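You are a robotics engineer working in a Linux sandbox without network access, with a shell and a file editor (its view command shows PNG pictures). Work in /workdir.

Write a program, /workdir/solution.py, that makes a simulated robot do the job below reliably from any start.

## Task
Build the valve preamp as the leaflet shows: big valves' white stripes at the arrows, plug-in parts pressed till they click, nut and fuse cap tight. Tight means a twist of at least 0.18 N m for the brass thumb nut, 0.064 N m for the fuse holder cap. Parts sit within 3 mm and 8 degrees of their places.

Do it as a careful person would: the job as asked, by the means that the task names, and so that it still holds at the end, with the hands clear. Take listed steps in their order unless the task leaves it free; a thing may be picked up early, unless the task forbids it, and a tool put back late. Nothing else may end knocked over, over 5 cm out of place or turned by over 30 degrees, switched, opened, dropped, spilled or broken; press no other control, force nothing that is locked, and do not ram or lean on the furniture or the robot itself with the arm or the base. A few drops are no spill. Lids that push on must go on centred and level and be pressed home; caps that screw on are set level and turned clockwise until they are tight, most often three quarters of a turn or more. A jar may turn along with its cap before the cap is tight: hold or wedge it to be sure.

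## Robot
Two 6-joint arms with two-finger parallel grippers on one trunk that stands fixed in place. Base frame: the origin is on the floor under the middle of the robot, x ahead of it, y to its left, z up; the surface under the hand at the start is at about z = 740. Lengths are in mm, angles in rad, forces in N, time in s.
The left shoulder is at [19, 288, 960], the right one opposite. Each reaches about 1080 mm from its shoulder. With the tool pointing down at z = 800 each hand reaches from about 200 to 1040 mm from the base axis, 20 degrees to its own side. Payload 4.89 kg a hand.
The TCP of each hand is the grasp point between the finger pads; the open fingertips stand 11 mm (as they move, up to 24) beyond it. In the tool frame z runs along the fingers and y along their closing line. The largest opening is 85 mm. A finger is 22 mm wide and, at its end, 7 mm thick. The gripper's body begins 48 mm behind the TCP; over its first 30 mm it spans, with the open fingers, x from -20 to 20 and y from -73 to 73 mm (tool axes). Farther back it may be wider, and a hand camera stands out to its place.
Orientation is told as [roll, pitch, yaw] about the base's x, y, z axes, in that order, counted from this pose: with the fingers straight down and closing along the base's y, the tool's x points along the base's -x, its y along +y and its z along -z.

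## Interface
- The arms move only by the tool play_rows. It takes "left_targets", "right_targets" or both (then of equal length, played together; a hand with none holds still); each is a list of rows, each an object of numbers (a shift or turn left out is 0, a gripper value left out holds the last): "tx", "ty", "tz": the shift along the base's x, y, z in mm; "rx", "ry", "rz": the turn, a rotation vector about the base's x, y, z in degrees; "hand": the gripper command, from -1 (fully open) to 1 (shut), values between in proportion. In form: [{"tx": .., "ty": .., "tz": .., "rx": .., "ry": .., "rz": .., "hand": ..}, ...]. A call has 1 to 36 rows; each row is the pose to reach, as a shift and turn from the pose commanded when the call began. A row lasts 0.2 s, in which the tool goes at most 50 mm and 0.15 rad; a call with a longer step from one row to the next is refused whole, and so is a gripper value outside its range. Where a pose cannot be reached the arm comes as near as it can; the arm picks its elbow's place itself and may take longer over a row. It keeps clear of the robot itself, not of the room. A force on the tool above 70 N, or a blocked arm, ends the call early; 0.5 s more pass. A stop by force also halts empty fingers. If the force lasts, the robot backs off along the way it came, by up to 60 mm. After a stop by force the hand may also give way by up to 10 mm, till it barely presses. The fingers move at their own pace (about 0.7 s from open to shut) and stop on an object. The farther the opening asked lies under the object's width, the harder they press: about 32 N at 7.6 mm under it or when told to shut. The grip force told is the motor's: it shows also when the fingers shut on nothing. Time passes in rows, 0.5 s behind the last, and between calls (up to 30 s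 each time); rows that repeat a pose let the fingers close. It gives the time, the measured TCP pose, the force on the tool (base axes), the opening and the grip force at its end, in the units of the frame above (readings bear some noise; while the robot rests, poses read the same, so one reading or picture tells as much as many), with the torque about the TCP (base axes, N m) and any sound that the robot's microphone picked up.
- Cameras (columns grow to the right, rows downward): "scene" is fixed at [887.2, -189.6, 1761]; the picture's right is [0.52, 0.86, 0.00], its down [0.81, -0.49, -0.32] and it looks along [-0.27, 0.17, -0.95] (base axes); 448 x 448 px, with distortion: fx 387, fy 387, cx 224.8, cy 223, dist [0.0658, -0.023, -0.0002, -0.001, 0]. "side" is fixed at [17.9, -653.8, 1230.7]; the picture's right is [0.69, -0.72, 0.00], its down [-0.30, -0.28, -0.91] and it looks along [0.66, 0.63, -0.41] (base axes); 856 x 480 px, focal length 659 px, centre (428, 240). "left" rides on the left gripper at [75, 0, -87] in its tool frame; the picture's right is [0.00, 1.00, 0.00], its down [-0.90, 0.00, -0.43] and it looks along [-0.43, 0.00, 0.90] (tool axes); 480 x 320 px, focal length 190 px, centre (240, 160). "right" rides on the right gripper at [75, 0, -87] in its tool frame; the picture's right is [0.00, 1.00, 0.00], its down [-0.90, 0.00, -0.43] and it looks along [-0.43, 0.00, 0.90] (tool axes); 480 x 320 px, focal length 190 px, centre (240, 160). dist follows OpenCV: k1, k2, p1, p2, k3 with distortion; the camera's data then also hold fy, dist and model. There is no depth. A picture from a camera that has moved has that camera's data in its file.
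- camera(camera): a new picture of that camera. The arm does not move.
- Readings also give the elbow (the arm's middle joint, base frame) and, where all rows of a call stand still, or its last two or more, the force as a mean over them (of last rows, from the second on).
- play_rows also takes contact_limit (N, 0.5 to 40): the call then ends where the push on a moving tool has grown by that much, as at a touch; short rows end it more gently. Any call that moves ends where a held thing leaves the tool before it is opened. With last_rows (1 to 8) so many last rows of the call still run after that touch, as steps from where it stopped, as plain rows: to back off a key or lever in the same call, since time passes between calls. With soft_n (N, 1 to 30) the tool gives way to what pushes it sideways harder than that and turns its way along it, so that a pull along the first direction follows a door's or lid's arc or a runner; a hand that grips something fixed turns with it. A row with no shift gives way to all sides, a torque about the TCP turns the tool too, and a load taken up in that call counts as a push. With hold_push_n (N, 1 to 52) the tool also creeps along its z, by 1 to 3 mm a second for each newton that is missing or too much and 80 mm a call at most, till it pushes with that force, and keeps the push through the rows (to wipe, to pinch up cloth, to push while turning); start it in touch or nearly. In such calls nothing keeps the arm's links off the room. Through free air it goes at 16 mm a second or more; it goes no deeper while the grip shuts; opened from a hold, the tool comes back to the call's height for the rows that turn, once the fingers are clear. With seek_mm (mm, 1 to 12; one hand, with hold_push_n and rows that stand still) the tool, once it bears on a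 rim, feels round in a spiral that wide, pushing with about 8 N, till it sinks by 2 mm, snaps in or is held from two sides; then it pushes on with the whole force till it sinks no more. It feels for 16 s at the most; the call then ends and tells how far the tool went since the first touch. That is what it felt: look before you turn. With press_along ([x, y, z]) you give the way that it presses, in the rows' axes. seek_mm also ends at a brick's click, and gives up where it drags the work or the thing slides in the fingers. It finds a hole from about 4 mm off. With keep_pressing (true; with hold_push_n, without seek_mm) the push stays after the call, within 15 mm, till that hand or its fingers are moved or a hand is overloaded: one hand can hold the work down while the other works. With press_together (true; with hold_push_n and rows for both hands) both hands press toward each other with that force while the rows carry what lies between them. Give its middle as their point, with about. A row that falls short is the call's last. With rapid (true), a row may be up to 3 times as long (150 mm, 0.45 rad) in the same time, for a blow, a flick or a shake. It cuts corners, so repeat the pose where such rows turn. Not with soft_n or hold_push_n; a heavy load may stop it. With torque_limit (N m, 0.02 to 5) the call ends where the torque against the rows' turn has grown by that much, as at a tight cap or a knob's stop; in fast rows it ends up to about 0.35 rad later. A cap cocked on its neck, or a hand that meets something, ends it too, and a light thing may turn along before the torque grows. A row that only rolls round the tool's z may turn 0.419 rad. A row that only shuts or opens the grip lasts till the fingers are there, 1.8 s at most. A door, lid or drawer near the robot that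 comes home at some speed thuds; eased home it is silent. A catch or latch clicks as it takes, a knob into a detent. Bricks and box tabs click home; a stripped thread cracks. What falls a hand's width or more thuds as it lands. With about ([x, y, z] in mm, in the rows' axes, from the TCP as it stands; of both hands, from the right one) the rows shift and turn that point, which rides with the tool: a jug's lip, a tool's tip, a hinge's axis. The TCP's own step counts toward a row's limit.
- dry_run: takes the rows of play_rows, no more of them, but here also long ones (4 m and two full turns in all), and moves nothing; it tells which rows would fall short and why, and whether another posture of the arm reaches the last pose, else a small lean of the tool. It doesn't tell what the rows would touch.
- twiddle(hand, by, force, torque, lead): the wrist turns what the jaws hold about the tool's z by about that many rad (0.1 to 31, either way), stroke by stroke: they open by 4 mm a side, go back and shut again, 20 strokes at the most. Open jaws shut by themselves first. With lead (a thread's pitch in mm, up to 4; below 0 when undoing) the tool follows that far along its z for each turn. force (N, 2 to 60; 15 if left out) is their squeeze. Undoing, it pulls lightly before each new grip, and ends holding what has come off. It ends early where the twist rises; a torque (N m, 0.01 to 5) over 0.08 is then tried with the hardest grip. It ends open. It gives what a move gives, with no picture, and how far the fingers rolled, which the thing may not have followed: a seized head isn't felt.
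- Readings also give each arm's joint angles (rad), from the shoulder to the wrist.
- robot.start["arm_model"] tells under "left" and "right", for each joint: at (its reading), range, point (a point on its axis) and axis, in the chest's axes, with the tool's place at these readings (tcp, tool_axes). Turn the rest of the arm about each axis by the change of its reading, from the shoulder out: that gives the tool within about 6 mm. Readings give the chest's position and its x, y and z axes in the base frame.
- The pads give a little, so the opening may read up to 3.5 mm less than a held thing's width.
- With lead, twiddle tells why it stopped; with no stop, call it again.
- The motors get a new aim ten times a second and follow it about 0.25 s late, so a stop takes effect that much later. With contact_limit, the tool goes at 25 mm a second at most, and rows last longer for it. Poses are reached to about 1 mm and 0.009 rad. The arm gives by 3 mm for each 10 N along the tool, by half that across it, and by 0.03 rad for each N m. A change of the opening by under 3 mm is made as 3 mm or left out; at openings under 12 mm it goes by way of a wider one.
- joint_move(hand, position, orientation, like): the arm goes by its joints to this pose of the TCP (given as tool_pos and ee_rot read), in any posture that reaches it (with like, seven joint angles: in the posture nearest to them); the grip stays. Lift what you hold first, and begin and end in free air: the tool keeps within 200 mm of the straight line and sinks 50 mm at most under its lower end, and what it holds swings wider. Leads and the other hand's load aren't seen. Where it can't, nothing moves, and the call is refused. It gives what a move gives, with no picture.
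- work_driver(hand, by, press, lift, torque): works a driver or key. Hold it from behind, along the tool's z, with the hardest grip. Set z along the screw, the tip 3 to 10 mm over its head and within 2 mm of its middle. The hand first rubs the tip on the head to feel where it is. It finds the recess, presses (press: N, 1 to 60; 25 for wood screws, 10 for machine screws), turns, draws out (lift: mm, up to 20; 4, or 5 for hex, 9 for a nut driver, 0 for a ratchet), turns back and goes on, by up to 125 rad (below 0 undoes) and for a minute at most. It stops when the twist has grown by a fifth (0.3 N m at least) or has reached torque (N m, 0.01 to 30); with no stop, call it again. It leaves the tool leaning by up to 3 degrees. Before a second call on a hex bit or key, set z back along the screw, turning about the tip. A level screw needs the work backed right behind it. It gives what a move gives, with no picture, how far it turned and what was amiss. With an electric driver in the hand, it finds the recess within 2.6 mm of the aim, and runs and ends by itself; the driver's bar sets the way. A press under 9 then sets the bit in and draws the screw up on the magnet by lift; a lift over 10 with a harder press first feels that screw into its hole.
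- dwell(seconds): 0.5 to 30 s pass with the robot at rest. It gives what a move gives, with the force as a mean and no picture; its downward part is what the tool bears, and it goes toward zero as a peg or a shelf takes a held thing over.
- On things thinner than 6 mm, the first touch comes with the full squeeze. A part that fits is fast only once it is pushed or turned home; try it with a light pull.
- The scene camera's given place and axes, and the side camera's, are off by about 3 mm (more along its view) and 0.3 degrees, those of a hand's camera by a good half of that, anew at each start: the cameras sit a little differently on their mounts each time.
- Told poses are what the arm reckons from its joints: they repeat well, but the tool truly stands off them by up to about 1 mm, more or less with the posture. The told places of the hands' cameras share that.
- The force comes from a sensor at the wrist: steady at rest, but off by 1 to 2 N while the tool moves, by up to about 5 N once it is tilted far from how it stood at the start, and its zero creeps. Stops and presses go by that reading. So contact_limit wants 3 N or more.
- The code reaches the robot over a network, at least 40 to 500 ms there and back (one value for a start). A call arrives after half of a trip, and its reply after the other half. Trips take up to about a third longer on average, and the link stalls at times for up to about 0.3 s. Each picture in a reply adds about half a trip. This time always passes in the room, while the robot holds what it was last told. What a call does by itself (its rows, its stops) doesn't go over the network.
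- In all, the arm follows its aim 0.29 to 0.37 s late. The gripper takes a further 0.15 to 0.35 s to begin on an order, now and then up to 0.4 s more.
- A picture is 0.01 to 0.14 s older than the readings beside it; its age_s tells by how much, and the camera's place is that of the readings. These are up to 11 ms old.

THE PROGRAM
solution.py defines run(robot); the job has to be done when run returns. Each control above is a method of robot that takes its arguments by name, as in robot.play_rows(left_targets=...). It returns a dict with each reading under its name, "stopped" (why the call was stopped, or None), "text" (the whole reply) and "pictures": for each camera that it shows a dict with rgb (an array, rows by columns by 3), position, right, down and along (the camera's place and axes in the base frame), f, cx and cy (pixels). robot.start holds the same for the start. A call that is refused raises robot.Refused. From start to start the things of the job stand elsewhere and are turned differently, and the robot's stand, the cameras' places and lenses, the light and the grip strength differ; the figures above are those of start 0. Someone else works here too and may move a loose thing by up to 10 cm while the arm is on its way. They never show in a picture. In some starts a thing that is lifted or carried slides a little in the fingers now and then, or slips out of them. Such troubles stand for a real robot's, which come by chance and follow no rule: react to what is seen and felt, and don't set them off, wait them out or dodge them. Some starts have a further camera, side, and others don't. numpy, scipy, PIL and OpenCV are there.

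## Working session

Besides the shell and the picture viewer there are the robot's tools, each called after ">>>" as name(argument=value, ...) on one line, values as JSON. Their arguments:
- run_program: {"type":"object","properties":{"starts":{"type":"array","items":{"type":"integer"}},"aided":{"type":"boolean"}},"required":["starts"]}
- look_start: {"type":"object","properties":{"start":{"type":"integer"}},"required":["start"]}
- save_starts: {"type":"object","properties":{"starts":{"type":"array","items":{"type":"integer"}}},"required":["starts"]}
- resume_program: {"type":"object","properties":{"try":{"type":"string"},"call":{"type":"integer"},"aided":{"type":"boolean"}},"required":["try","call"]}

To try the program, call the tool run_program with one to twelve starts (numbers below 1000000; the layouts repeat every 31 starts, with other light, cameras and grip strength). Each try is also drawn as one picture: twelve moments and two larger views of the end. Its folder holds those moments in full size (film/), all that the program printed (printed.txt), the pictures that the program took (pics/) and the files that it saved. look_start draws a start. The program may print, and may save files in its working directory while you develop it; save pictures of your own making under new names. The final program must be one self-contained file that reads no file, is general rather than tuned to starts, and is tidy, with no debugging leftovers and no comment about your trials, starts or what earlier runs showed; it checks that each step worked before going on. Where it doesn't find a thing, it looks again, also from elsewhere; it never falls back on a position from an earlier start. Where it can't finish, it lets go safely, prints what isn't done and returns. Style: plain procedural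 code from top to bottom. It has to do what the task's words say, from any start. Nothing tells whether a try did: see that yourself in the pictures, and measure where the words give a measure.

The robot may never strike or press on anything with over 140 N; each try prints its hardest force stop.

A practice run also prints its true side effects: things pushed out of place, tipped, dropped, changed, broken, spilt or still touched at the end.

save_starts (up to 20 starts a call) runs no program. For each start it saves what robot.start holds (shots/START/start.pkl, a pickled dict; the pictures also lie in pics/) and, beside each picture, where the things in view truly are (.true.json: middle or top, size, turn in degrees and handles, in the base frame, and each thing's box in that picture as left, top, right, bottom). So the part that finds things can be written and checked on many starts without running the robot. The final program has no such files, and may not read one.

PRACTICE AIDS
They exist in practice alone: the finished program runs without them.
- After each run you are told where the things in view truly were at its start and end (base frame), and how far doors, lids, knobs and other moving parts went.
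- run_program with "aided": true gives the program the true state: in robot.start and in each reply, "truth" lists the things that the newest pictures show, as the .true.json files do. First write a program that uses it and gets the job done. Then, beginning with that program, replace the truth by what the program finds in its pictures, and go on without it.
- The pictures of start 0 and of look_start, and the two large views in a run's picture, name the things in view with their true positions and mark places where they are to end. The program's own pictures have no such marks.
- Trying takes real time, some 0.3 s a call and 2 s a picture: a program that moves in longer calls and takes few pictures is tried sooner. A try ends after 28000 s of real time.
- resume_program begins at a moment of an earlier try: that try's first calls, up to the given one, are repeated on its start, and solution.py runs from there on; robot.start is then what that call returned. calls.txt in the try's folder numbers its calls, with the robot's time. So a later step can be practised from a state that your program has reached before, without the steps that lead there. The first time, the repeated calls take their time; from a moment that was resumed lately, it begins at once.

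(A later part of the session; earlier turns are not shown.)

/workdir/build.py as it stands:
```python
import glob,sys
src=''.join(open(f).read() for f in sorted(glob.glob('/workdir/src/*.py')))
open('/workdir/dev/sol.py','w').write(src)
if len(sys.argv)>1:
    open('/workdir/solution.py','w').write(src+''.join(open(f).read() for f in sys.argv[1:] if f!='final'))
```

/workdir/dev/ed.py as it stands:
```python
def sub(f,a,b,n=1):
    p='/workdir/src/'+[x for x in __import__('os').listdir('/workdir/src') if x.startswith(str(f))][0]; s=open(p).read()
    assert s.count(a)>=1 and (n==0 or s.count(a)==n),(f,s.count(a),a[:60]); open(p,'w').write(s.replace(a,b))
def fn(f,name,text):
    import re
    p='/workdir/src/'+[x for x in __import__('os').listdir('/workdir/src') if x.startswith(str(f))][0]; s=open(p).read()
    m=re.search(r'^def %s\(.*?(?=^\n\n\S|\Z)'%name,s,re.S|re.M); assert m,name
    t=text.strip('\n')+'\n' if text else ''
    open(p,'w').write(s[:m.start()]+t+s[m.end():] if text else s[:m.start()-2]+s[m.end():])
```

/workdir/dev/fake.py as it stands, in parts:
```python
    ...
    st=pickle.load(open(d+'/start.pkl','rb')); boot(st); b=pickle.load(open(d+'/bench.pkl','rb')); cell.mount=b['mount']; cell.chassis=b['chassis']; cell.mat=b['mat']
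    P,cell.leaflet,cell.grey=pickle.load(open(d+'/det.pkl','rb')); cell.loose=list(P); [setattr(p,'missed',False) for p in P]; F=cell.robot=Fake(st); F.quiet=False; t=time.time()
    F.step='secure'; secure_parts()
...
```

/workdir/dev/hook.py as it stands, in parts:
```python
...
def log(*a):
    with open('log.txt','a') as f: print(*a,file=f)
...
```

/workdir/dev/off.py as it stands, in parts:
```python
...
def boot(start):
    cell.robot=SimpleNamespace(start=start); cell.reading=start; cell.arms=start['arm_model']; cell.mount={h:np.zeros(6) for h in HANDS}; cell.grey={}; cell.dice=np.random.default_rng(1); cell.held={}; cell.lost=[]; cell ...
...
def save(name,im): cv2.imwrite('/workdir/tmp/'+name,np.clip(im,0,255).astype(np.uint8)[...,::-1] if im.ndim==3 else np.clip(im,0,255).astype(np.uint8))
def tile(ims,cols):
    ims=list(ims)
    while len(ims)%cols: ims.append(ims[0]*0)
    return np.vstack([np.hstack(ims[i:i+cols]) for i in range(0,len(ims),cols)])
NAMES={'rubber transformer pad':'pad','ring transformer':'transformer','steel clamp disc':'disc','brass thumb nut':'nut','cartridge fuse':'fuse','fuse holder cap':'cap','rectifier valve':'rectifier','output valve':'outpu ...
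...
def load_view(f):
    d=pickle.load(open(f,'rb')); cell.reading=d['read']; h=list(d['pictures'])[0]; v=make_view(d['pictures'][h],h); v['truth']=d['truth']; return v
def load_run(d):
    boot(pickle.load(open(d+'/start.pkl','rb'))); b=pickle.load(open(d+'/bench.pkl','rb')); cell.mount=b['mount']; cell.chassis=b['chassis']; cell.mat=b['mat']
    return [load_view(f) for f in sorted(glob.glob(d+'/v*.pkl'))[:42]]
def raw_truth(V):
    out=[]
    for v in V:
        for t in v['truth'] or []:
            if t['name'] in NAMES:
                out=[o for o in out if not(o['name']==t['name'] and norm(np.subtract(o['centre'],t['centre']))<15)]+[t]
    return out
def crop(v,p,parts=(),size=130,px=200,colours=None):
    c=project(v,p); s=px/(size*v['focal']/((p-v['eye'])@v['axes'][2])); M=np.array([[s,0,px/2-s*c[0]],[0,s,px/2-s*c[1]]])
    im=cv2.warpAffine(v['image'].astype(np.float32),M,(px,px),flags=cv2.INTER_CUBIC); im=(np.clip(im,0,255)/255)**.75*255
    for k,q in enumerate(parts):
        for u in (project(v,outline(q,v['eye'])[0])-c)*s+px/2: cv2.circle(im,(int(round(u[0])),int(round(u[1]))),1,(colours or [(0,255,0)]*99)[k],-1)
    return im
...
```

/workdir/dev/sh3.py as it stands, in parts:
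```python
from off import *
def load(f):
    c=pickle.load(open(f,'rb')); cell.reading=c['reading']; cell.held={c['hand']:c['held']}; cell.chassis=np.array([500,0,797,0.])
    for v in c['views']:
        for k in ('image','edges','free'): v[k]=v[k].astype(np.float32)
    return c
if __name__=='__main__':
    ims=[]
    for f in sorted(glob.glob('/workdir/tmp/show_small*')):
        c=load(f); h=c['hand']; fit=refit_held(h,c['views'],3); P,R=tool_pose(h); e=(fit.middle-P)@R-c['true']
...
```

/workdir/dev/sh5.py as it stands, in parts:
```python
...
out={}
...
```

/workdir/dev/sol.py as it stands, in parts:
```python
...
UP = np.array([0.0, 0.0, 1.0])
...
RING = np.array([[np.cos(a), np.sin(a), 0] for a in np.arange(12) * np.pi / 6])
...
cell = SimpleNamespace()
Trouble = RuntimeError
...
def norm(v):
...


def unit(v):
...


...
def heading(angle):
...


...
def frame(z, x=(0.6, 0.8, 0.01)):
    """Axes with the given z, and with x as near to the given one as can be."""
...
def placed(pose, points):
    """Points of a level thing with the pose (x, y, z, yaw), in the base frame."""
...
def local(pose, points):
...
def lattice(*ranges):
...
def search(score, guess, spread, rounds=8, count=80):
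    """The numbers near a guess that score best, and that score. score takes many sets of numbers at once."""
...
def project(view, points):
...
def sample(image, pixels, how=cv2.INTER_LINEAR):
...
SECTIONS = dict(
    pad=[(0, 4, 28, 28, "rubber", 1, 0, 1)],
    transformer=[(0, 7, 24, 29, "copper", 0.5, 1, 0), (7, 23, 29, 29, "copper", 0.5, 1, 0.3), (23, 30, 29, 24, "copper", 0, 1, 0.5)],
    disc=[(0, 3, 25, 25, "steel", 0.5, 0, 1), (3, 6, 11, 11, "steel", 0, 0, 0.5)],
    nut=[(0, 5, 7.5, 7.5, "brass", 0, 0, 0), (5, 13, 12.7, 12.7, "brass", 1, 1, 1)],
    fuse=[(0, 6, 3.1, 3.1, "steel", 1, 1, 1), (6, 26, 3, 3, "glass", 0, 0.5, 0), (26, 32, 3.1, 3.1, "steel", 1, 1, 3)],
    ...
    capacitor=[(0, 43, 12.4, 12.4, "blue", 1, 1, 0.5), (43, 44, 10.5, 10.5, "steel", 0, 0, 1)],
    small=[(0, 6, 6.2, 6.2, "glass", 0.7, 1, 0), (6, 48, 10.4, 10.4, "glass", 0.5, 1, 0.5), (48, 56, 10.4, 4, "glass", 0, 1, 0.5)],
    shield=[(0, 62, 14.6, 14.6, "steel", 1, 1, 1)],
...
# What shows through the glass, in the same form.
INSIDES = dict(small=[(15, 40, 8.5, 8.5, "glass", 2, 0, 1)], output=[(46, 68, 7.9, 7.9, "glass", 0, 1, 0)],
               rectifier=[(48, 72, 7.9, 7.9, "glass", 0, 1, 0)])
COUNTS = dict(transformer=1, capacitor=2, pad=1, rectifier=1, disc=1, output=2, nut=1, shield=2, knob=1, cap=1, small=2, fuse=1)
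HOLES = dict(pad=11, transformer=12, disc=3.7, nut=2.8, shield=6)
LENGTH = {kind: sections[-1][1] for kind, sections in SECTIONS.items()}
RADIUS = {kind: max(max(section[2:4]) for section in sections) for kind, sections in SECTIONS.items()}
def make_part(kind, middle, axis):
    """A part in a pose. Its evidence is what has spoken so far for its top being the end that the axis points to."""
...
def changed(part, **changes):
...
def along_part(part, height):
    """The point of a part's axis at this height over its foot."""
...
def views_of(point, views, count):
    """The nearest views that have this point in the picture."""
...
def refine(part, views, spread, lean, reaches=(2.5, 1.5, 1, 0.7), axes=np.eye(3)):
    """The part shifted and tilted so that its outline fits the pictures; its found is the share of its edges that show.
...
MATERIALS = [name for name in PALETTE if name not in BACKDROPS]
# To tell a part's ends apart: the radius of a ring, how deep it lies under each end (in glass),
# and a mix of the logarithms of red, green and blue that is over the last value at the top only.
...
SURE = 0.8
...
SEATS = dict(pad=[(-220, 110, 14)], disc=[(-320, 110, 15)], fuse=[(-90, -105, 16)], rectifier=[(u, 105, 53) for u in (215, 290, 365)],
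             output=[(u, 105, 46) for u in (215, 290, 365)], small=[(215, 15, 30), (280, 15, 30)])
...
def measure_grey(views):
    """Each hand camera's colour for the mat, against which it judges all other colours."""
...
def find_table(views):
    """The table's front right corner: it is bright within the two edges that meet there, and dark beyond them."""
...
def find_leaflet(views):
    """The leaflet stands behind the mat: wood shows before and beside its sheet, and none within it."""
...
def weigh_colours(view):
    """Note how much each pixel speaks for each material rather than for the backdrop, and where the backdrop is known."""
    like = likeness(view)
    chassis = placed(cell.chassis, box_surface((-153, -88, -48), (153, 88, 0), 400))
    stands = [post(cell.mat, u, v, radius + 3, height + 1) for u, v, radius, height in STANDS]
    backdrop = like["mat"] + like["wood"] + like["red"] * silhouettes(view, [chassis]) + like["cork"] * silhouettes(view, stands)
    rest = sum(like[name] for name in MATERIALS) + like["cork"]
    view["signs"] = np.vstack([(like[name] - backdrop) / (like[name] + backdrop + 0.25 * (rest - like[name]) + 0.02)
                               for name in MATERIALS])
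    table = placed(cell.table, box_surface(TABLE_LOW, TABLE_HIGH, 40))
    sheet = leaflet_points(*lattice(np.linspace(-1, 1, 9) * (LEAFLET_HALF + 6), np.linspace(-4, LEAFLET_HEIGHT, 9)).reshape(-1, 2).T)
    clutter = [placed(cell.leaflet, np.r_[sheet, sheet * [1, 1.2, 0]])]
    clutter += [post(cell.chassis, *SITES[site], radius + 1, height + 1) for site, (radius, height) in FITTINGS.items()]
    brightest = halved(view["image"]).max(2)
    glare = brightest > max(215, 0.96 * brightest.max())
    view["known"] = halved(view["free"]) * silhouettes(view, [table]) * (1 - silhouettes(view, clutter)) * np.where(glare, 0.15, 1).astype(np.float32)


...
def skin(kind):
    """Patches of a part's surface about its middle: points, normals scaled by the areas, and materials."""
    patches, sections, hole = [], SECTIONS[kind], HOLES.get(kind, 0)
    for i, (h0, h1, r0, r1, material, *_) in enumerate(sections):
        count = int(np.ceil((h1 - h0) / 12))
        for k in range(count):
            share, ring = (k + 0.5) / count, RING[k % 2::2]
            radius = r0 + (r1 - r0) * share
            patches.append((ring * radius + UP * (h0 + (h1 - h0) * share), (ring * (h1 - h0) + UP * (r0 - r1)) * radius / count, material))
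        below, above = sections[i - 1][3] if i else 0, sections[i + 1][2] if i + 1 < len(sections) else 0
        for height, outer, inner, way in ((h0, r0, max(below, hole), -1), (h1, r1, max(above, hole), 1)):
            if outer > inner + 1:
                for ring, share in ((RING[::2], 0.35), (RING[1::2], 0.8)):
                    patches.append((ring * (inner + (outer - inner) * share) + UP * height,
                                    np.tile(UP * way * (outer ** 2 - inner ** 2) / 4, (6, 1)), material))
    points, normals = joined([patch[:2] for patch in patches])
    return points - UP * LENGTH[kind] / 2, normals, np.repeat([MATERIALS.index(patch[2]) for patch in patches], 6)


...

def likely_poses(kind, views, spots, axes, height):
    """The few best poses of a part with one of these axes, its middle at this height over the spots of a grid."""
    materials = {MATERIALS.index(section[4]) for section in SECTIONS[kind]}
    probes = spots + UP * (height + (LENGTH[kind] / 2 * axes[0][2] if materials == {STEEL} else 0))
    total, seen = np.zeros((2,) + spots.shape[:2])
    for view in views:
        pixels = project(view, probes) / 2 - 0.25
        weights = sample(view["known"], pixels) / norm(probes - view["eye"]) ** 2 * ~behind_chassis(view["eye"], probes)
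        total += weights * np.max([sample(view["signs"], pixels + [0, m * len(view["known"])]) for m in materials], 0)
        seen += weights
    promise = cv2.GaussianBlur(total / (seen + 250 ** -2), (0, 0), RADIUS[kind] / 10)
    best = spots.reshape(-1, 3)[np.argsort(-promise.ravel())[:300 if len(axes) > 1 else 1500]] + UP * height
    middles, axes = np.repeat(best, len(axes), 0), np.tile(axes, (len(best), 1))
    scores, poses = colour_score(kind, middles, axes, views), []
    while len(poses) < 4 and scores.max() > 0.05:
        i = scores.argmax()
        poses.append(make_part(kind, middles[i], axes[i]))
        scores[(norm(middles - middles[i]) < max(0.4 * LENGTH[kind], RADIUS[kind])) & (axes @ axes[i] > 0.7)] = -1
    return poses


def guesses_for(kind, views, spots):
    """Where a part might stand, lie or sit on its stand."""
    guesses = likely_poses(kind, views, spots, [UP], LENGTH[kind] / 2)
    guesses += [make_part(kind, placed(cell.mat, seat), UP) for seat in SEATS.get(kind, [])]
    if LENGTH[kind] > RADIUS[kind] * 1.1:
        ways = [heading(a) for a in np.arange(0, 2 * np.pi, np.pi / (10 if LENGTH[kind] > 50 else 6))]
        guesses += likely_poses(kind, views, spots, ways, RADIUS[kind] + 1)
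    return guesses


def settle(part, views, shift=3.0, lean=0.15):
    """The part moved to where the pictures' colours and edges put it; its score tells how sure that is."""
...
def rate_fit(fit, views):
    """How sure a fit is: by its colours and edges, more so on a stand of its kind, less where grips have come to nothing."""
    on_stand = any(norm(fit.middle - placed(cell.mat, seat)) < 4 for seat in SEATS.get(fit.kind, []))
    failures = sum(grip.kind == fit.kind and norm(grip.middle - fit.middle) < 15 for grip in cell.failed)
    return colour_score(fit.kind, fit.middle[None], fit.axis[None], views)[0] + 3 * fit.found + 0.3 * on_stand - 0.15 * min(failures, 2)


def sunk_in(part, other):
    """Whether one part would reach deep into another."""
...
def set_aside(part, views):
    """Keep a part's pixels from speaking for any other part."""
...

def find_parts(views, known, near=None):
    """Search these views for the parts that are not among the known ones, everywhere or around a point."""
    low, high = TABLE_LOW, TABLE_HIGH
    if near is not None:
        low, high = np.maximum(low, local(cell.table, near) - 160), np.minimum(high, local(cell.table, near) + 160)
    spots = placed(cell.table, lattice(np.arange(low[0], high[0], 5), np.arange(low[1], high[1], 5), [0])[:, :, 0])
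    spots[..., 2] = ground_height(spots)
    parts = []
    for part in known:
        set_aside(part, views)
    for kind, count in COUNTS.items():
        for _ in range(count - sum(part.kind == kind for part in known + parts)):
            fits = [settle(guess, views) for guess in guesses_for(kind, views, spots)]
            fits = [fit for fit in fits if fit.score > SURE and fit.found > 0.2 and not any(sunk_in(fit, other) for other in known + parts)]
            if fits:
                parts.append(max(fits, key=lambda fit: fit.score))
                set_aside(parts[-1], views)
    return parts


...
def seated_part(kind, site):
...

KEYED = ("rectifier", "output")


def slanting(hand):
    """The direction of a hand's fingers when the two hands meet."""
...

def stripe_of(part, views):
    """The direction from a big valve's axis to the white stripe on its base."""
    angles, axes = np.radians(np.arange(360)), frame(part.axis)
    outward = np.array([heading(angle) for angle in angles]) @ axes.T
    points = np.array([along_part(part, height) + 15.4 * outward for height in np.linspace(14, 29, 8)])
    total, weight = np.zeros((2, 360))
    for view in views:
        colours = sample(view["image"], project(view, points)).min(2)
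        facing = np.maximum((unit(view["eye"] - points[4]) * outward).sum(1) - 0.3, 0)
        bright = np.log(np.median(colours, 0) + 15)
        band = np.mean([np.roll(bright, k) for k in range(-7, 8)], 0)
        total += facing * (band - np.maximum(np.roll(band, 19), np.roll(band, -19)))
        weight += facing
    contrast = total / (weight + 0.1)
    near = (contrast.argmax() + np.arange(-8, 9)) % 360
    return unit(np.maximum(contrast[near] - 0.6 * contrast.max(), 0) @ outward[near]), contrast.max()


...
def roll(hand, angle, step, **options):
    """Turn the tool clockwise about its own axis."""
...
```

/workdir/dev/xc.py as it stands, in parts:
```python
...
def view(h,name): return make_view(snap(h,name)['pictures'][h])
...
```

```bash
cd /workdir/dev; cat > e3.py <<'E'
from ed import *
sub(50,'''    return points - UP * LENGTH[kind] / 2, normals, np.repeat([MATERIALS.index(patch[2]) for patch in patches], 6)''',
'''    # Only their bases tell the big valves apart.
    normals *= np.repeat([2.5 if kind in KEYED and patch[2] != "glass" else 1 for patch in patches], 6)[:, None]
    return points - UP * LENGTH[kind] / 2, normals, np.repeat([MATERIALS.index(patch[2]) for patch in patches], 6)''')
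sub(75,'''KEYED = ("rectifier", "output")


''','''
''')
sub(40,'''HOLES = dict(''','''KEYED = ("rectifier", "output")
HOLES = dict(''')
sub(50,'''    on_stand = any(norm(fit.middle - placed(cell.mat, seat)) < 4 for seat in SEATS.get(fit.kind, []))
''','''    on_stand = fit.kind == "fuse" and norm(fit.middle - placed(cell.mat, SEATS["fuse"][0])) < 4
''')
sub(50,'more so on a stand of its kind, less','more so for the fuse in its stand, less')
E
python3 e3.py; cat > det.py <<'E'
from off import *
np.set_printoptions(precision=2,suppress=True,linewidth=170)
rivals={}
_s=sol.settle
def st(part,views,*a):
    r=_s(part,views,*a)
    if r.score>0.5: rivals.setdefault(part.kind,[]).append(r)
    return r
sol.settle=st
for d in sorted(glob.glob('/workdir/runs/01[0-9]_*/bench.pkl')):
    d=d[:-10]; s=d.split('start')[-1]
    if s not in sys.argv[1:] or '013_' in d: continue
    V=load_run(d); sv=V[6:]; measure_grey(sv); find_table(sv); find_leaflet(sv); [weigh_colours(v) for v in sv]; rivals.clear(); P=find_parts(sv,[])
    T=raw_truth(V[-36:]); txt=''; low={}
    for p in P:
        t=min([t for t in T if NAMES[t['name']]==p.kind],key=lambda t:norm(t['centre']-p.middle),default=None)
        if t is None:
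            if p.kind!='knob': txt+=' ?%s'%p.kind
        elif norm(t['centre']-p.middle)>4: txt+=' BAD %s(%.0fmm t%d c%.2f f%.2f)'%(p.kind,norm(t['centre']-p.middle),t['tilt'],p.score,p.found)
    for k in COUNTS:
        mine=[p for p in P if p.kind==k]
        if len(mine)<COUNTS[k]: txt+=' MISSING %s %s'%(k,[(r.middle.round(),round(r.score,2),round(r.found,2)) for r in sorted(rivals.get(k,[]),key=lambda r:-r.score)[:3]])
        rv=[r.score for r in rivals.get(k,[]) if r.found>0.2 and all(norm(r.middle-p.middle)>30 for p in mine)]
        if mine and (min(p.score for p in mine)-max(rv+[SURE]))<0.35: txt+=' close %s %.2f/%.2f'%(k,min(p.score for p in mine),max(rv+[0]))
    print(s,len(P),txt.replace('np.float64',''),flush=True); pickle.dump((P,cell.leaflet,cell.grey,cell.table),open(d+'/det.pkl','wb'))
E
cat > detall.sh <<'E'
export OMP_NUM_THREADS=1 OPENBLAS_NUM_THREADS=1
L=($(ls -d ../runs/01[0-9]*/bench.pkl | sed 's/.*start\([0-9]*\).*/\1/' | sort -nu)); n=$((${#L[@]}/2))
python3 det.py ${L[@]:0:$n} > ../tmp/a.txt 2>&1 &  sleep 2; python3 det.py ${L[@]:$n} > ../tmp/b.txt 2>&1; wait; cat ../tmp/a.txt ../tmp/b.txt
E
bash detall.sh | cut -c1-260
```

```text
62 16  close small 1.06/0.00 close fuse 1.35/1.01
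63 16  BAD rectifier(4mm t77 c1.47 f0.32) close fuse 1.32/0.97
64 16  BAD small(4mm t0 c1.19 f0.25) close small 1.12/0.00
65 16 
66 16 
67 16  close rectifier 1.68/1.38
68 16 
69 16  close rectifier 1.69/1.36 close fuse 1.14/0.00
70 16 
71 16 
72 16 
75 16  close fuse 1.46/1.15
77 16 
80 15  MISSING shield [(array([474.,  21., 781.]), (2.14), (0.49)), (array([ 402., -322.,  756.]), (0.87), (0.11)), (array([ 398., -334.,  771.]), (0.85), (0.06))] close knob 1.13/0.00
81 16  close output 1.39/1.16 close small 0.99/0.00
85 16 
100 16  close fuse 1.35/1.01
101 16 
104 16  close rectifier 1.60/1.28 close small 0.94/0.00
107 16 
109 16  close fuse 1.35/1.09
111 16 
112 16  close output 1.52/1.18
116 16 
117 16 
93 14  BAD fuse(313mm t0 c1.30 f0.25) MISSING knob [(array([438.,  26., 750.]), (0.7), (0.13)), (array([414.,  19., 749.]), (0.63), (0.07)), (array([447.,  27., 760.]), (0.6), (0.14))] MISSING small [(array([ 615., -263.,  777.]), (1.82), (0.41)), (array([417.
96 16 
98 16  close rectifier 1.59/1.38
```

```bash
cd /workdir/dev; cat > e4.py <<'E'
from ed import *
sub(50,'''    view["signs"] = np.vstack([(like[name] - backdrop) / (like[name] + backdrop + 0.25 * (rest - like[name]) + 0.02)
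                               for name in MATERIALS])''','''    against = {name: backdrop + sum(like[rival] for rival in RIVALS.get(name, ())) for name in MATERIALS}
    view["signs"] = np.vstack([(like[name] - against[name]) / (like[name] + against[name] + 0.25 * (rest - like[name]) + 0.02)
                               for name in MATERIALS])''')
sub(50,'''# To tell a part's ends''','''RIVALS = dict(brown=("black", "glass", "steel"), black=("brown",))
# To tell a part's ends''')
E
python3 e4.py; cat > t20.py <<'E'
from off import *
ims=[]
for d in ('011_start80','014_start93'):
    d=glob.glob('/workdir/runs/*'+d[3:])[0]
    V=load_run(d); sv=V[6:]; P,cell.leaflet,cell.grey,cell.table=pickle.load(open(d+'/det.pkl','rb')); [weigh_colours(v) for v in sv]
    print(local(cell.mat,cell.table[:3]),cell.grey)
    T=[(NAMES[t['name']],np.array(t['centre']),t['tilt']) for t in raw_truth(V)]
    pts=[(k,c,tl) for k,c,tl in T if all(p.kind!=k or norm(p.middle-c)>5 for p in P)]+[(p.kind,p.middle,0) for p in P if p.kind=='fuse' and '93' in d]
    if '93' in d: pts+=[(p.kind,p.middle,0) for p in pickle.load(open(glob.glob(d+'/cell07*.pkl')[0],'rb'))['loose'] if p.kind=='knob']+[('knob',np.array([300,20,755.]),0)]
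    for k,c,tl in pts:
        f=max((settle(make_part(k,c,a),sv) for a in ([UP] if tl<30 else RING)),key=lambda f:f.score)
        print(k,c,tl,local(cell.table,c),f.middle,'%.2f %.2f'%(f.score,f.found)); ims+=[crop(v,c,[],130,170) for v in views_of(c,sv,6)]
save('a.png',tile(ims,6))
E
python3 t20.py; grep '^# loose' ../runs/014_start93/log.txt | head -2;  grep '^# grip knob' ../runs/014_start93/log.txt
```

```text
[ 470.51 -213.84   -9.  ] {'left': array([135.92, 138.61, 150.17], dtype=float32), 'right': array([148.02, 151.88, 161.73], dtype=float32)}
shield [ 491. -301.  780.] 0 [-108.16  127.05   39.99] [ 490.49 -300.82  780.35] 1.78 0.39
[ 445.13 -220.99   -9.  ] {'left': array([156.24, 154.35, 154.22], dtype=float32), 'right': array([152.11, 149.62, 151.43], dtype=float32)}
fuse [523.  78. 765.] 0 [-536.42  108.61   25.09] [522.5   77.12 765.  ] 1.17 0.29
small [ 596. -230.  759.] 90 [-228.3   181.11   19.09] [ 595.39 -229.    759.63] 1.17 0.32
fuse [ 596.64 -226.11  758.5 ] 0 [-232.18  181.76   18.59] [ 605.52 -221.68  765.  ] 0.98 0.12
knob [300.  20. 755.] 0 [-478.78 -114.48   15.09] [304.15  23.79 749.25] 0.43 0.09
# loose 13 missed []
# loose 13 missed []
# grip knob left room 4.5 gap 7 lean 8 score 1.85 ev 0.38 est [442.7  26.1 754.4] tilt 86.0
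```

View /workdir/tmp/a.png

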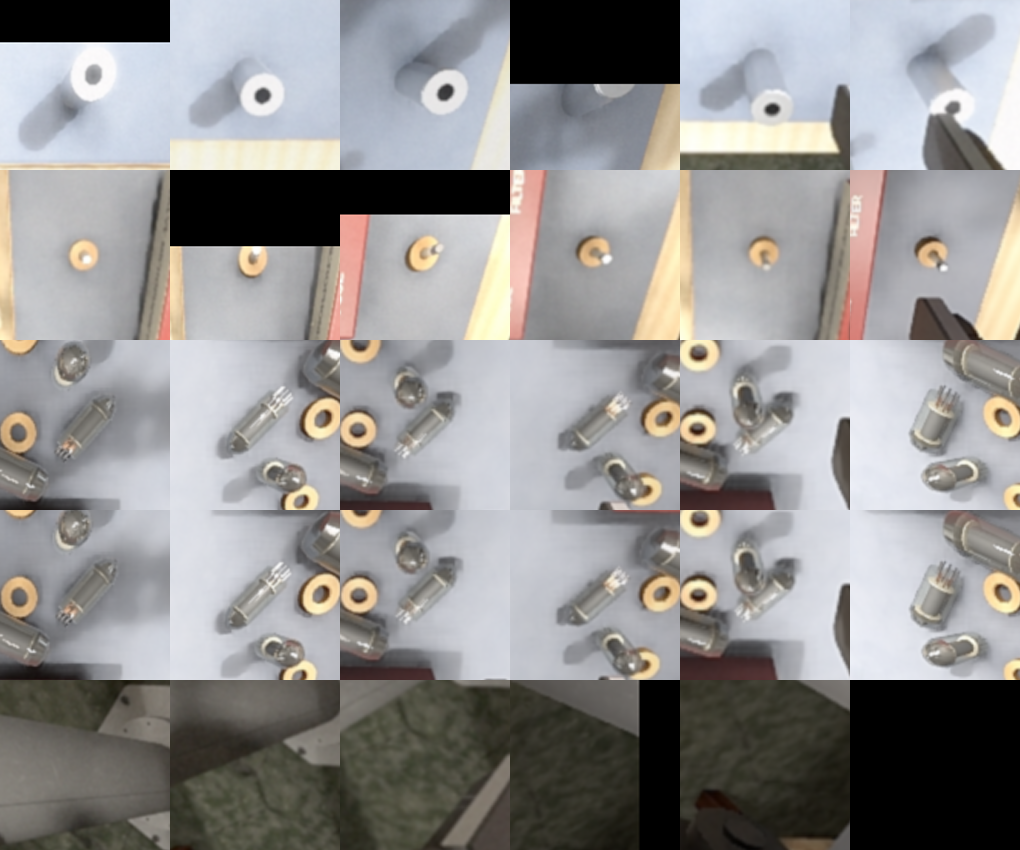

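```bash
cd /workdir/dev; cat > e5.py <<'E'
from ed import *
sub(50,'+ 0.3 * on_stand','+ 0.5 * on_stand')
sub(50,'def likely_poses(kind, views, spots, axes, height):','def likely_poses(kind, views, spots, axes, height, count):')
sub(50,'[:300 if len(axes) > 1 else 1500]]','[:count * (75 if len(axes) > 1 else 375)]]')
sub(50,'while len(poses) < 4 and scores.max() > 0.05:','while len(poses) < count and scores.max() > 0:')
fn(50,'guesses_for','''
def guesses_for(kind, views, spots, count):
    """Where a part might stand, lie or sit on its stand."""
    guesses = likely_poses(kind, views, spots, [UP], LENGTH[kind] / 2, count)
    guesses += [make_part(kind, placed(cell.mat, seat), UP) for seat in SEATS.get(kind, [])]
    if LENGTH[kind] > RADIUS[kind] * 1.1:
        ways = [heading(a) for a in np.arange(0, 2 * np.pi, np.pi / (10 if LENGTH[kind] > 50 else 6))]
        guesses += likely_poses(kind, views, spots, ways, RADIUS[kind] + 1, count)
    return guesses
''')
sub(50,'''            fits = [settle(guess, views) for guess in guesses_for(kind, views, spots)]
            fits = [fit for fit in fits if fit.score > SURE and fit.found > 0.2 and not any(sunk_in(fit, other) for other in known + parts)]
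            if fits:
                parts.append(max(fits, key=lambda fit: fit.score))
                set_aside(parts[-1], views)
''','''            part = best_fit(kind, views, spots, known + parts)
            if part:
                parts.append(part)
                set_aside(part, views)
''')
sub(50,'''def find_parts(''','''def best_fit(kind, views, spots, others):
    """The likeliest part of this kind that is clear of the others, from many guesses if a few bring no plain result."""
    fits = []
    for count in (4, 16):
        if not any(fit.score > SURE + 0.5 for fit in fits):
            fits += [fit for fit in (settle(guess, views) for guess in guesses_for(kind, views, spots, count))
                     if fit.score > SURE and fit.found > 0.2 and not any(sunk_in(fit, other) for other in others)]
    return max(fits, key=lambda fit: fit.score, default=None)


def find_parts(''')
E
python3 e5.py; time bash detall.sh | cut -c1-260 | grep -v '^[0-9]* 16 $'
```

```text
62 16  close small 1.06/0.00
64 16  BAD small(4mm t0 c1.23 f0.27) close small 1.13/0.00
81 16  close output 1.39/1.15 close small 0.99/0.78
104 16  close small 0.94/0.00
112 16  close output 1.52/1.18
real	4m10.363s
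user	8m5.445s
sys	0m3.571s
```

```bash
cd /workdir/dev; cat > t21.py <<'E'
from off import *
def strength(v,pts,dirs):
    px=project(v,pts); n=unit(project(v,pts+0.1*dirs)-px)[...,::-1]*[1,-1]
    t=sample(v['edges'],px,cv2.INTER_CUBIC); s=np.maximum(t[...,0]*(n[...,0]**2-n[...,1]**2)+t[...,1]*2*n[...,0]*n[...,1],0)
    w=sample(v['free'],px); return w*s/(s+0.06**2),w
H=np.arange(-4,62,0.5)[::-1]; Rr=np.arange(0,16,0.25); G=lattice(H,Rr); acc=np.zeros((2,4)+G.shape[:2]); ims=[]
for d in sorted(glob.glob('/workdir/runs/01[014]*/det.pkl')):
    d=d[:-8]; P=pickle.load(open(d+'/det.pkl','rb'))[0]; S=[p for p in P if p.kind=='small']
    if not any(p.axis[2]<0.3 for p in S): continue
    V=load_run(d); T=raw_truth(V[-36:])
    for p in S:
        t=min([t for t in T if NAMES[t['name']]==p.kind],key=lambda t:norm(t['centre']-p.middle)); ly=int(p.axis[2]<0.3)
        if ly: print(d[-3:],(p.middle-t['centre'])@p.axis,p.middle[2]-t['centre'][2],'%.2f %.2f'%(p.score,p.found)); ims.append(crop(views_of(p.middle,V,1)[0],p.middle,[p],80,240))
        tr=changed(p,middle=p.middle+p.axis*((t['centre']-p.middle)@p.axis))
        for v in views_of(p.middle,V,8):
            foot=along_part(tr,0); near,side,ax=frame(tr.axis,v['eye']-foot).T; D=(v['eye']-foot)@near
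            if D<60: continue
            for a in (-.5,-.25,0,.25,.5):
                o=near*np.cos(a)+side*np.sin(a); acc[ly,:2]+=strength(v,foot+G[...,:1]*ax+G[...,1:]*o,np.cross(ax,o))
            for sg in (-1,1):
                hz=G[...,1:]/D; acc[ly,2:]+=strength(v,foot+G[...,:1]*ax+G[...,1:]*(hz*near+sg*np.sqrt(1-hz**2)*side),ax)
m=np.hstack([a[i]/(a[i+1]+3) for a in acc for i in (0,2)])*300
m=cv2.resize(m,(960,528)); 
for h in range(0,60,10): m[int((61.5-h)*8+2),::6]=255
while len(ims)<8: ims.append(ims[0]*0)
save('a.png',np.vstack([np.dstack([m]*3),tile(ims[:8],4)]))
E
python3 t21.py
```

```text
t62 1.3214802651679292 1.4278181353075752 1.06 0.28
t64 -1.3787971772000487 0.22561146888449457 1.13 0.28
t81 2.671094455357088 0.9691105941570868 0.99 0.29
104 1.4439343738795691 0.20624505303896967 0.94 0.22
112 0.33724798310872517 0.8954011914726152 1.16 0.32
t93 -0.4494892411941981 0.6684894603125713 1.16 0.32
```

View /workdir/tmp/a.png

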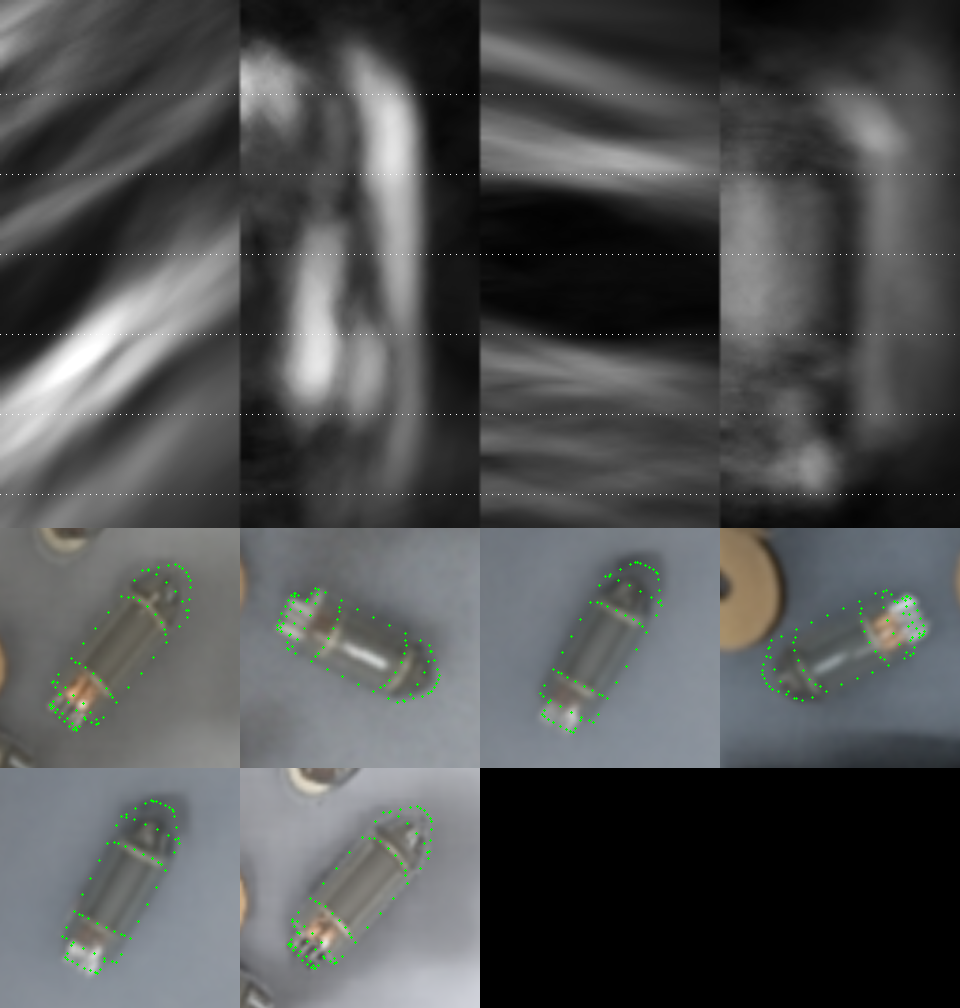

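```bash
cd /workdir/dev; cat > t22.py <<'E'
from off import *
import sol
data=[]
for d in sorted(glob.glob('/workdir/runs/01[014]*/det.pkl')):
    d=d[:-8]; P,lf,gr,tb=pickle.load(open(d+'/det.pkl','rb')); S=[p for p in P if p.kind=='small']
    if not any(p.axis[2]<0.3 for p in S): continue
    V=load_run(d); cell.leaflet,cell.grey,cell.table=lf,gr,tb; T=raw_truth(V[-36:])
    for p in S:
        vs=views_of(p.middle,V[6:],10); [weigh_colours(v) for v in vs]
        data.append((p,vs,min([t for t in T if NAMES[t['name']]==p.kind],key=lambda t:norm(t['centre']-p.middle))['centre'],cell.mat,cell.chassis,gr))
pins=(0, 6, 6.2, 6.2, "glass", 0.7, 1, 0)
for sec,ins in [(SECTIONS['small'],INSIDES['small']),
   ([pins,(6,45,10.4,10.4,'glass',0.3,1,0),(45,51,10.4,6.5,'glass',0,1.5,0.3),(51,56,6.5,2,'glass',0,0.5,0)],[(15.3,41.5,8.5,8.5,'glass',2,0,2)]),
   ([pins,(6,45,10.2,10.2,'glass',0.3,1,0),(45,52,10.2,6,'glass',0,1.5,0.5),(52,56,4,2,'glass',0,0,0)],[(15.3,41.5,8.5,8.5,'glass',2,0,2),(16,32,5.2,5.2,'glass',0,0.7,0)]),
   ([pins,(6,46,10.2,10.2,'glass',0.3,1,0),(46,56,10.2,3,'glass',0,1,0.3)],[(15.3,41.5,8.5,8.5,'glass',2,0,2),(16,32,5.2,5.2,'glass',0,0.7,0)])]:
    SECTIONS['small']=sec; INSIDES['small']=ins; o=[]
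    for p,vs,c,cell.mat,cell.chassis,cell.grey in data:
        f=settle(p,vs); o.append((f.axis[2]<0.3,f.score,f.found,norm(f.middle-c)))
    o=np.array(o)
    for l in (1,0): a=o[o[:,0]==l]; print('lying' if l else 'stand',a[:,1],a[:,2],a[:,3].round(1))
    print()
E
python3 t22.py
```

```text
lying [1.07 1.11 0.99 0.92 1.17 1.16] [0.28 0.28 0.29 0.21 0.32 0.31] [2.6 1.9 3.2 2.1 1.  1.1]
stand [1.85 1.29 1.67 1.73 1.86 1.82] [0.41 0.23 0.35 0.39 0.4  0.41] [1.4 5.7 1.3 0.3 2.  1.3]

lying [1.38 1.22 1.4  1.12 1.6  1.42] [0.37 0.32 0.38 0.23 0.42 0.38] [2.  1.8 2.9 1.4 1.  1.1]
stand [1.93 1.31 1.73 1.78 1.87 1.88] [0.43 0.25 0.38 0.4  0.41 0.43] [1.6 7.1 1.  0.3 1.7 1.2]

lying [1.36 1.19 1.35 1.11 1.57 1.41] [0.36 0.3  0.36 0.23 0.41 0.37] [1.9 1.9 2.8 1.3 1.  1.3]
stand [1.95 1.29 1.78 1.82 1.9  1.91] [0.43 0.23 0.39 0.41 0.41 0.43] [1.6 6.  1.  0.3 1.7 1.3]

lying [1.3  1.12 1.32 1.08 1.55 1.38] [0.35 0.28 0.35 0.22 0.4  0.36] [2.  2.  2.8 1.4 1.1 1.3]
stand [1.95 1.32 1.77 1.85 1.9  1.9 ] [0.43 0.23 0.38 0.41 0.41 0.43] [1.4 6.1 1.  0.3 1.6 1.2]
```

```bash
cd /workdir/dev; cat > e6.py <<'E'
from ed import *
sub(40,'(6, 48, 10.4, 10.4, "glass", 0.5, 1, 0.5), (48, 56, 10.4, 4, "glass", 0, 1, 0.5)],','(6, 45, 10.4, 10.4, "glass", 0.3, 1, 0), (45, 51, 10.4, 6.5, "glass", 0, 1.5, 0.3),\n           (51, 56, 6.5, 2, "glass", 0, 0.5, 0)],')
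sub(40,'small=[(15, 40, 8.5, 8.5, "glass", 2, 0, 1)]','small=[(15.3, 41.5, 8.5, 8.5, "glass", 2, 0, 2)]')
fn(75,'stripe_of','''
def base_brightness(part, view):
    """Directions from a big valve's axis, a degree apart on the side that a view shows, and how bright its base is there."""
    outward = np.array([heading(angle) for angle in np.radians(np.arange(-70, 71))]) @ frame(part.axis, view["eye"] - part.middle).T
    points = np.array([along_part(part, height) + 15.2 * outward for height in np.linspace(15, 29, 8)])
    return outward, np.log(np.percentile(sample(view["image"], project(view, points)).min(2), 30, axis=0) + 15)


def stripe_in_turn(part, views):
    """Roughly the direction of the white stripe of a valve that was turned before a camera; glints do not turn with it."""
    outward, bright = map(np.array, zip(*(base_brightness(part, view) for view in views)))
    bright = cv2.blur(bright - np.sort(bright, 0)[1], (15, 1)) * np.hanning(301)[80:221]
    i, j = np.unravel_index(bright.argmax(), bright.shape)
    if bright[i, j] < 0.25:
        raise Trouble(f"the stripe of the {part.kind} was not seen")
    return unit(np.maximum(bright[i] - 0.7 * bright[i, j], 0) @ outward[i])


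def stripe_in_front(part, view, front):
    """The direction of a valve's stripe that faces roughly to the front: midway between its two sharp edges."""
    outward, bright = base_brightness(part, view)
    slope = np.roll(bright, -4) - np.roll(bright, 4)
    contrast = np.sqrt(np.maximum(np.roll(slope, 10), 0) * np.maximum(-np.roll(slope, -10), 0)) * (outward @ front > 0.85)
    if contrast.max() < 0.15:
        raise Trouble(f"the stripe of the {part.kind} was not seen")
    near = outward @ outward[contrast.argmax()] > 0.98
    return unit((np.maximum(contrast - 0.5 * contrast.max(), 0) * near) @ outward)
''')
E
python3 e6.py; python3 sh5.py small; cat > st3.py <<'E'
from off import *
import re
C=pickle.load(open('/workdir/tmp/stripes.pkl','rb'))
o=[]
for c in C:
    vs=[dict(v,image=v['image'].astype(np.float32)) for v in c['views']]; p=c['fit']
    s=stripe_in_turn(p,vs); o.append(np.degrees(np.arctan2(np.cross(c['true'],s)@p.axis,c['true']@s)))
    outward, bright = map(np.array, zip(*(base_brightness(p, view) for view in vs)))
    b=cv2.blur(bright - np.sort(bright, 0)[1], (15, 1)) * np.hanning(301)[80:221]; other=b[outward@s<0.7].max(); o[-1]=(o[-1],b.max(),other)
o=np.array(o); print(o[:,0].round().astype(int)); print('min contrast',np.sort(o[:,1])[:4],'max other',np.sort(o[:,2])[-4:])
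o=[]; ims=[]
for d in sorted(glob.glob('/workdir/runs/014_*')):
    L=open(d+'/log.txt').read().split('\n'); boot(pickle.load(open(d+'/start.pkl','rb')))
    for i,l in enumerate(L):
        if l.startswith('# chassis'): ch=np.r_[np.array(re.search(r'\[(.*)\]',l).group(1).split(),float),np.radians(float(l.split()[-1]))]
        if l.startswith('#### install'): kind,site=l.split()[2:4]
        m=re.match(r'(\d+) camera',l)
        if m: n=int(m.group(1))
        if l.startswith('# stripe_error'):
            f=d+'/v%04d.pkl'%n; cell.mount=pickle.load(open(f,'rb'))['mount']; cell.chassis=ch; v=load_view(f); front=heading(ch[3]-np.pi/2)
            p=refine(seated_part(kind,site),[v],[1,1,1],0.005); s=stripe_in_front(p,v,front)
            true=(float(re.search(r'yaw (\S+)',L[i+1]).group(1))-np.degrees(ch[3])+180)%360-180
            outward, bright = base_brightness(p, v); slope = np.roll(bright, -4) - np.roll(bright, 4)
            con=np.sqrt(np.maximum(np.roll(slope, 10), 0) * np.maximum(-np.roll(slope, -10), 0)) * (outward @ front > 0.85)
            o.append((np.degrees(np.arctan2(np.cross(front,s)[2],front@s))-true,con.max(),con[outward@s<0.97].max(),p.found))
o=np.array(o); print(o[:,0].round(1)); print(o[:,1].min(),o[:,2].max(),o[:,3].min())
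E
python3 st3.py
```

```text
small_64_637.pkl [-4.12 -0.04  1.25] 0.28
('small', 'side') 5 err [ 0.2 -0.   0.1] [1.3 0.1 1.4] [2.3 0.2 2.7] slack [-0.5 -0.1  0.1] 0.43 0.37
('small', 'top') 31 err [-0.2  0.   0.1] [0.8 0.2 0.8] [4.1 0.4 2.5] slack [-0.   0.1 -0.2] 0.39 0.27
[ 0  5  0  2 -3 -2  1  2  2  4 -2  4  2  0  4  0 -1  7  3  7  3 -1  0  0  2 -1 -2  1 -3  1  0  0 -1 -1 -2  0  1  0  1 -3 -2 18  7]
min contrast [0.69 0.73 0.8  0.8 ] max other [0.17 0.19 0.24 0.3 ]
[ 0.3  0.1 -0.8 -0.4  1.3 -1.5 -0.5  0.6 -0.7 -0.1  0.9 -0.6  0.7 -0.2 -0.2  1.   0.   0.3  0.6 -0.2 -0.2  0.2 -0.2 -1.3  0.2  0.2 -0.4  0.6 -0.3 -0.8]
0.7267934679985046 0.03413348272442818 0.41061981726461644
```

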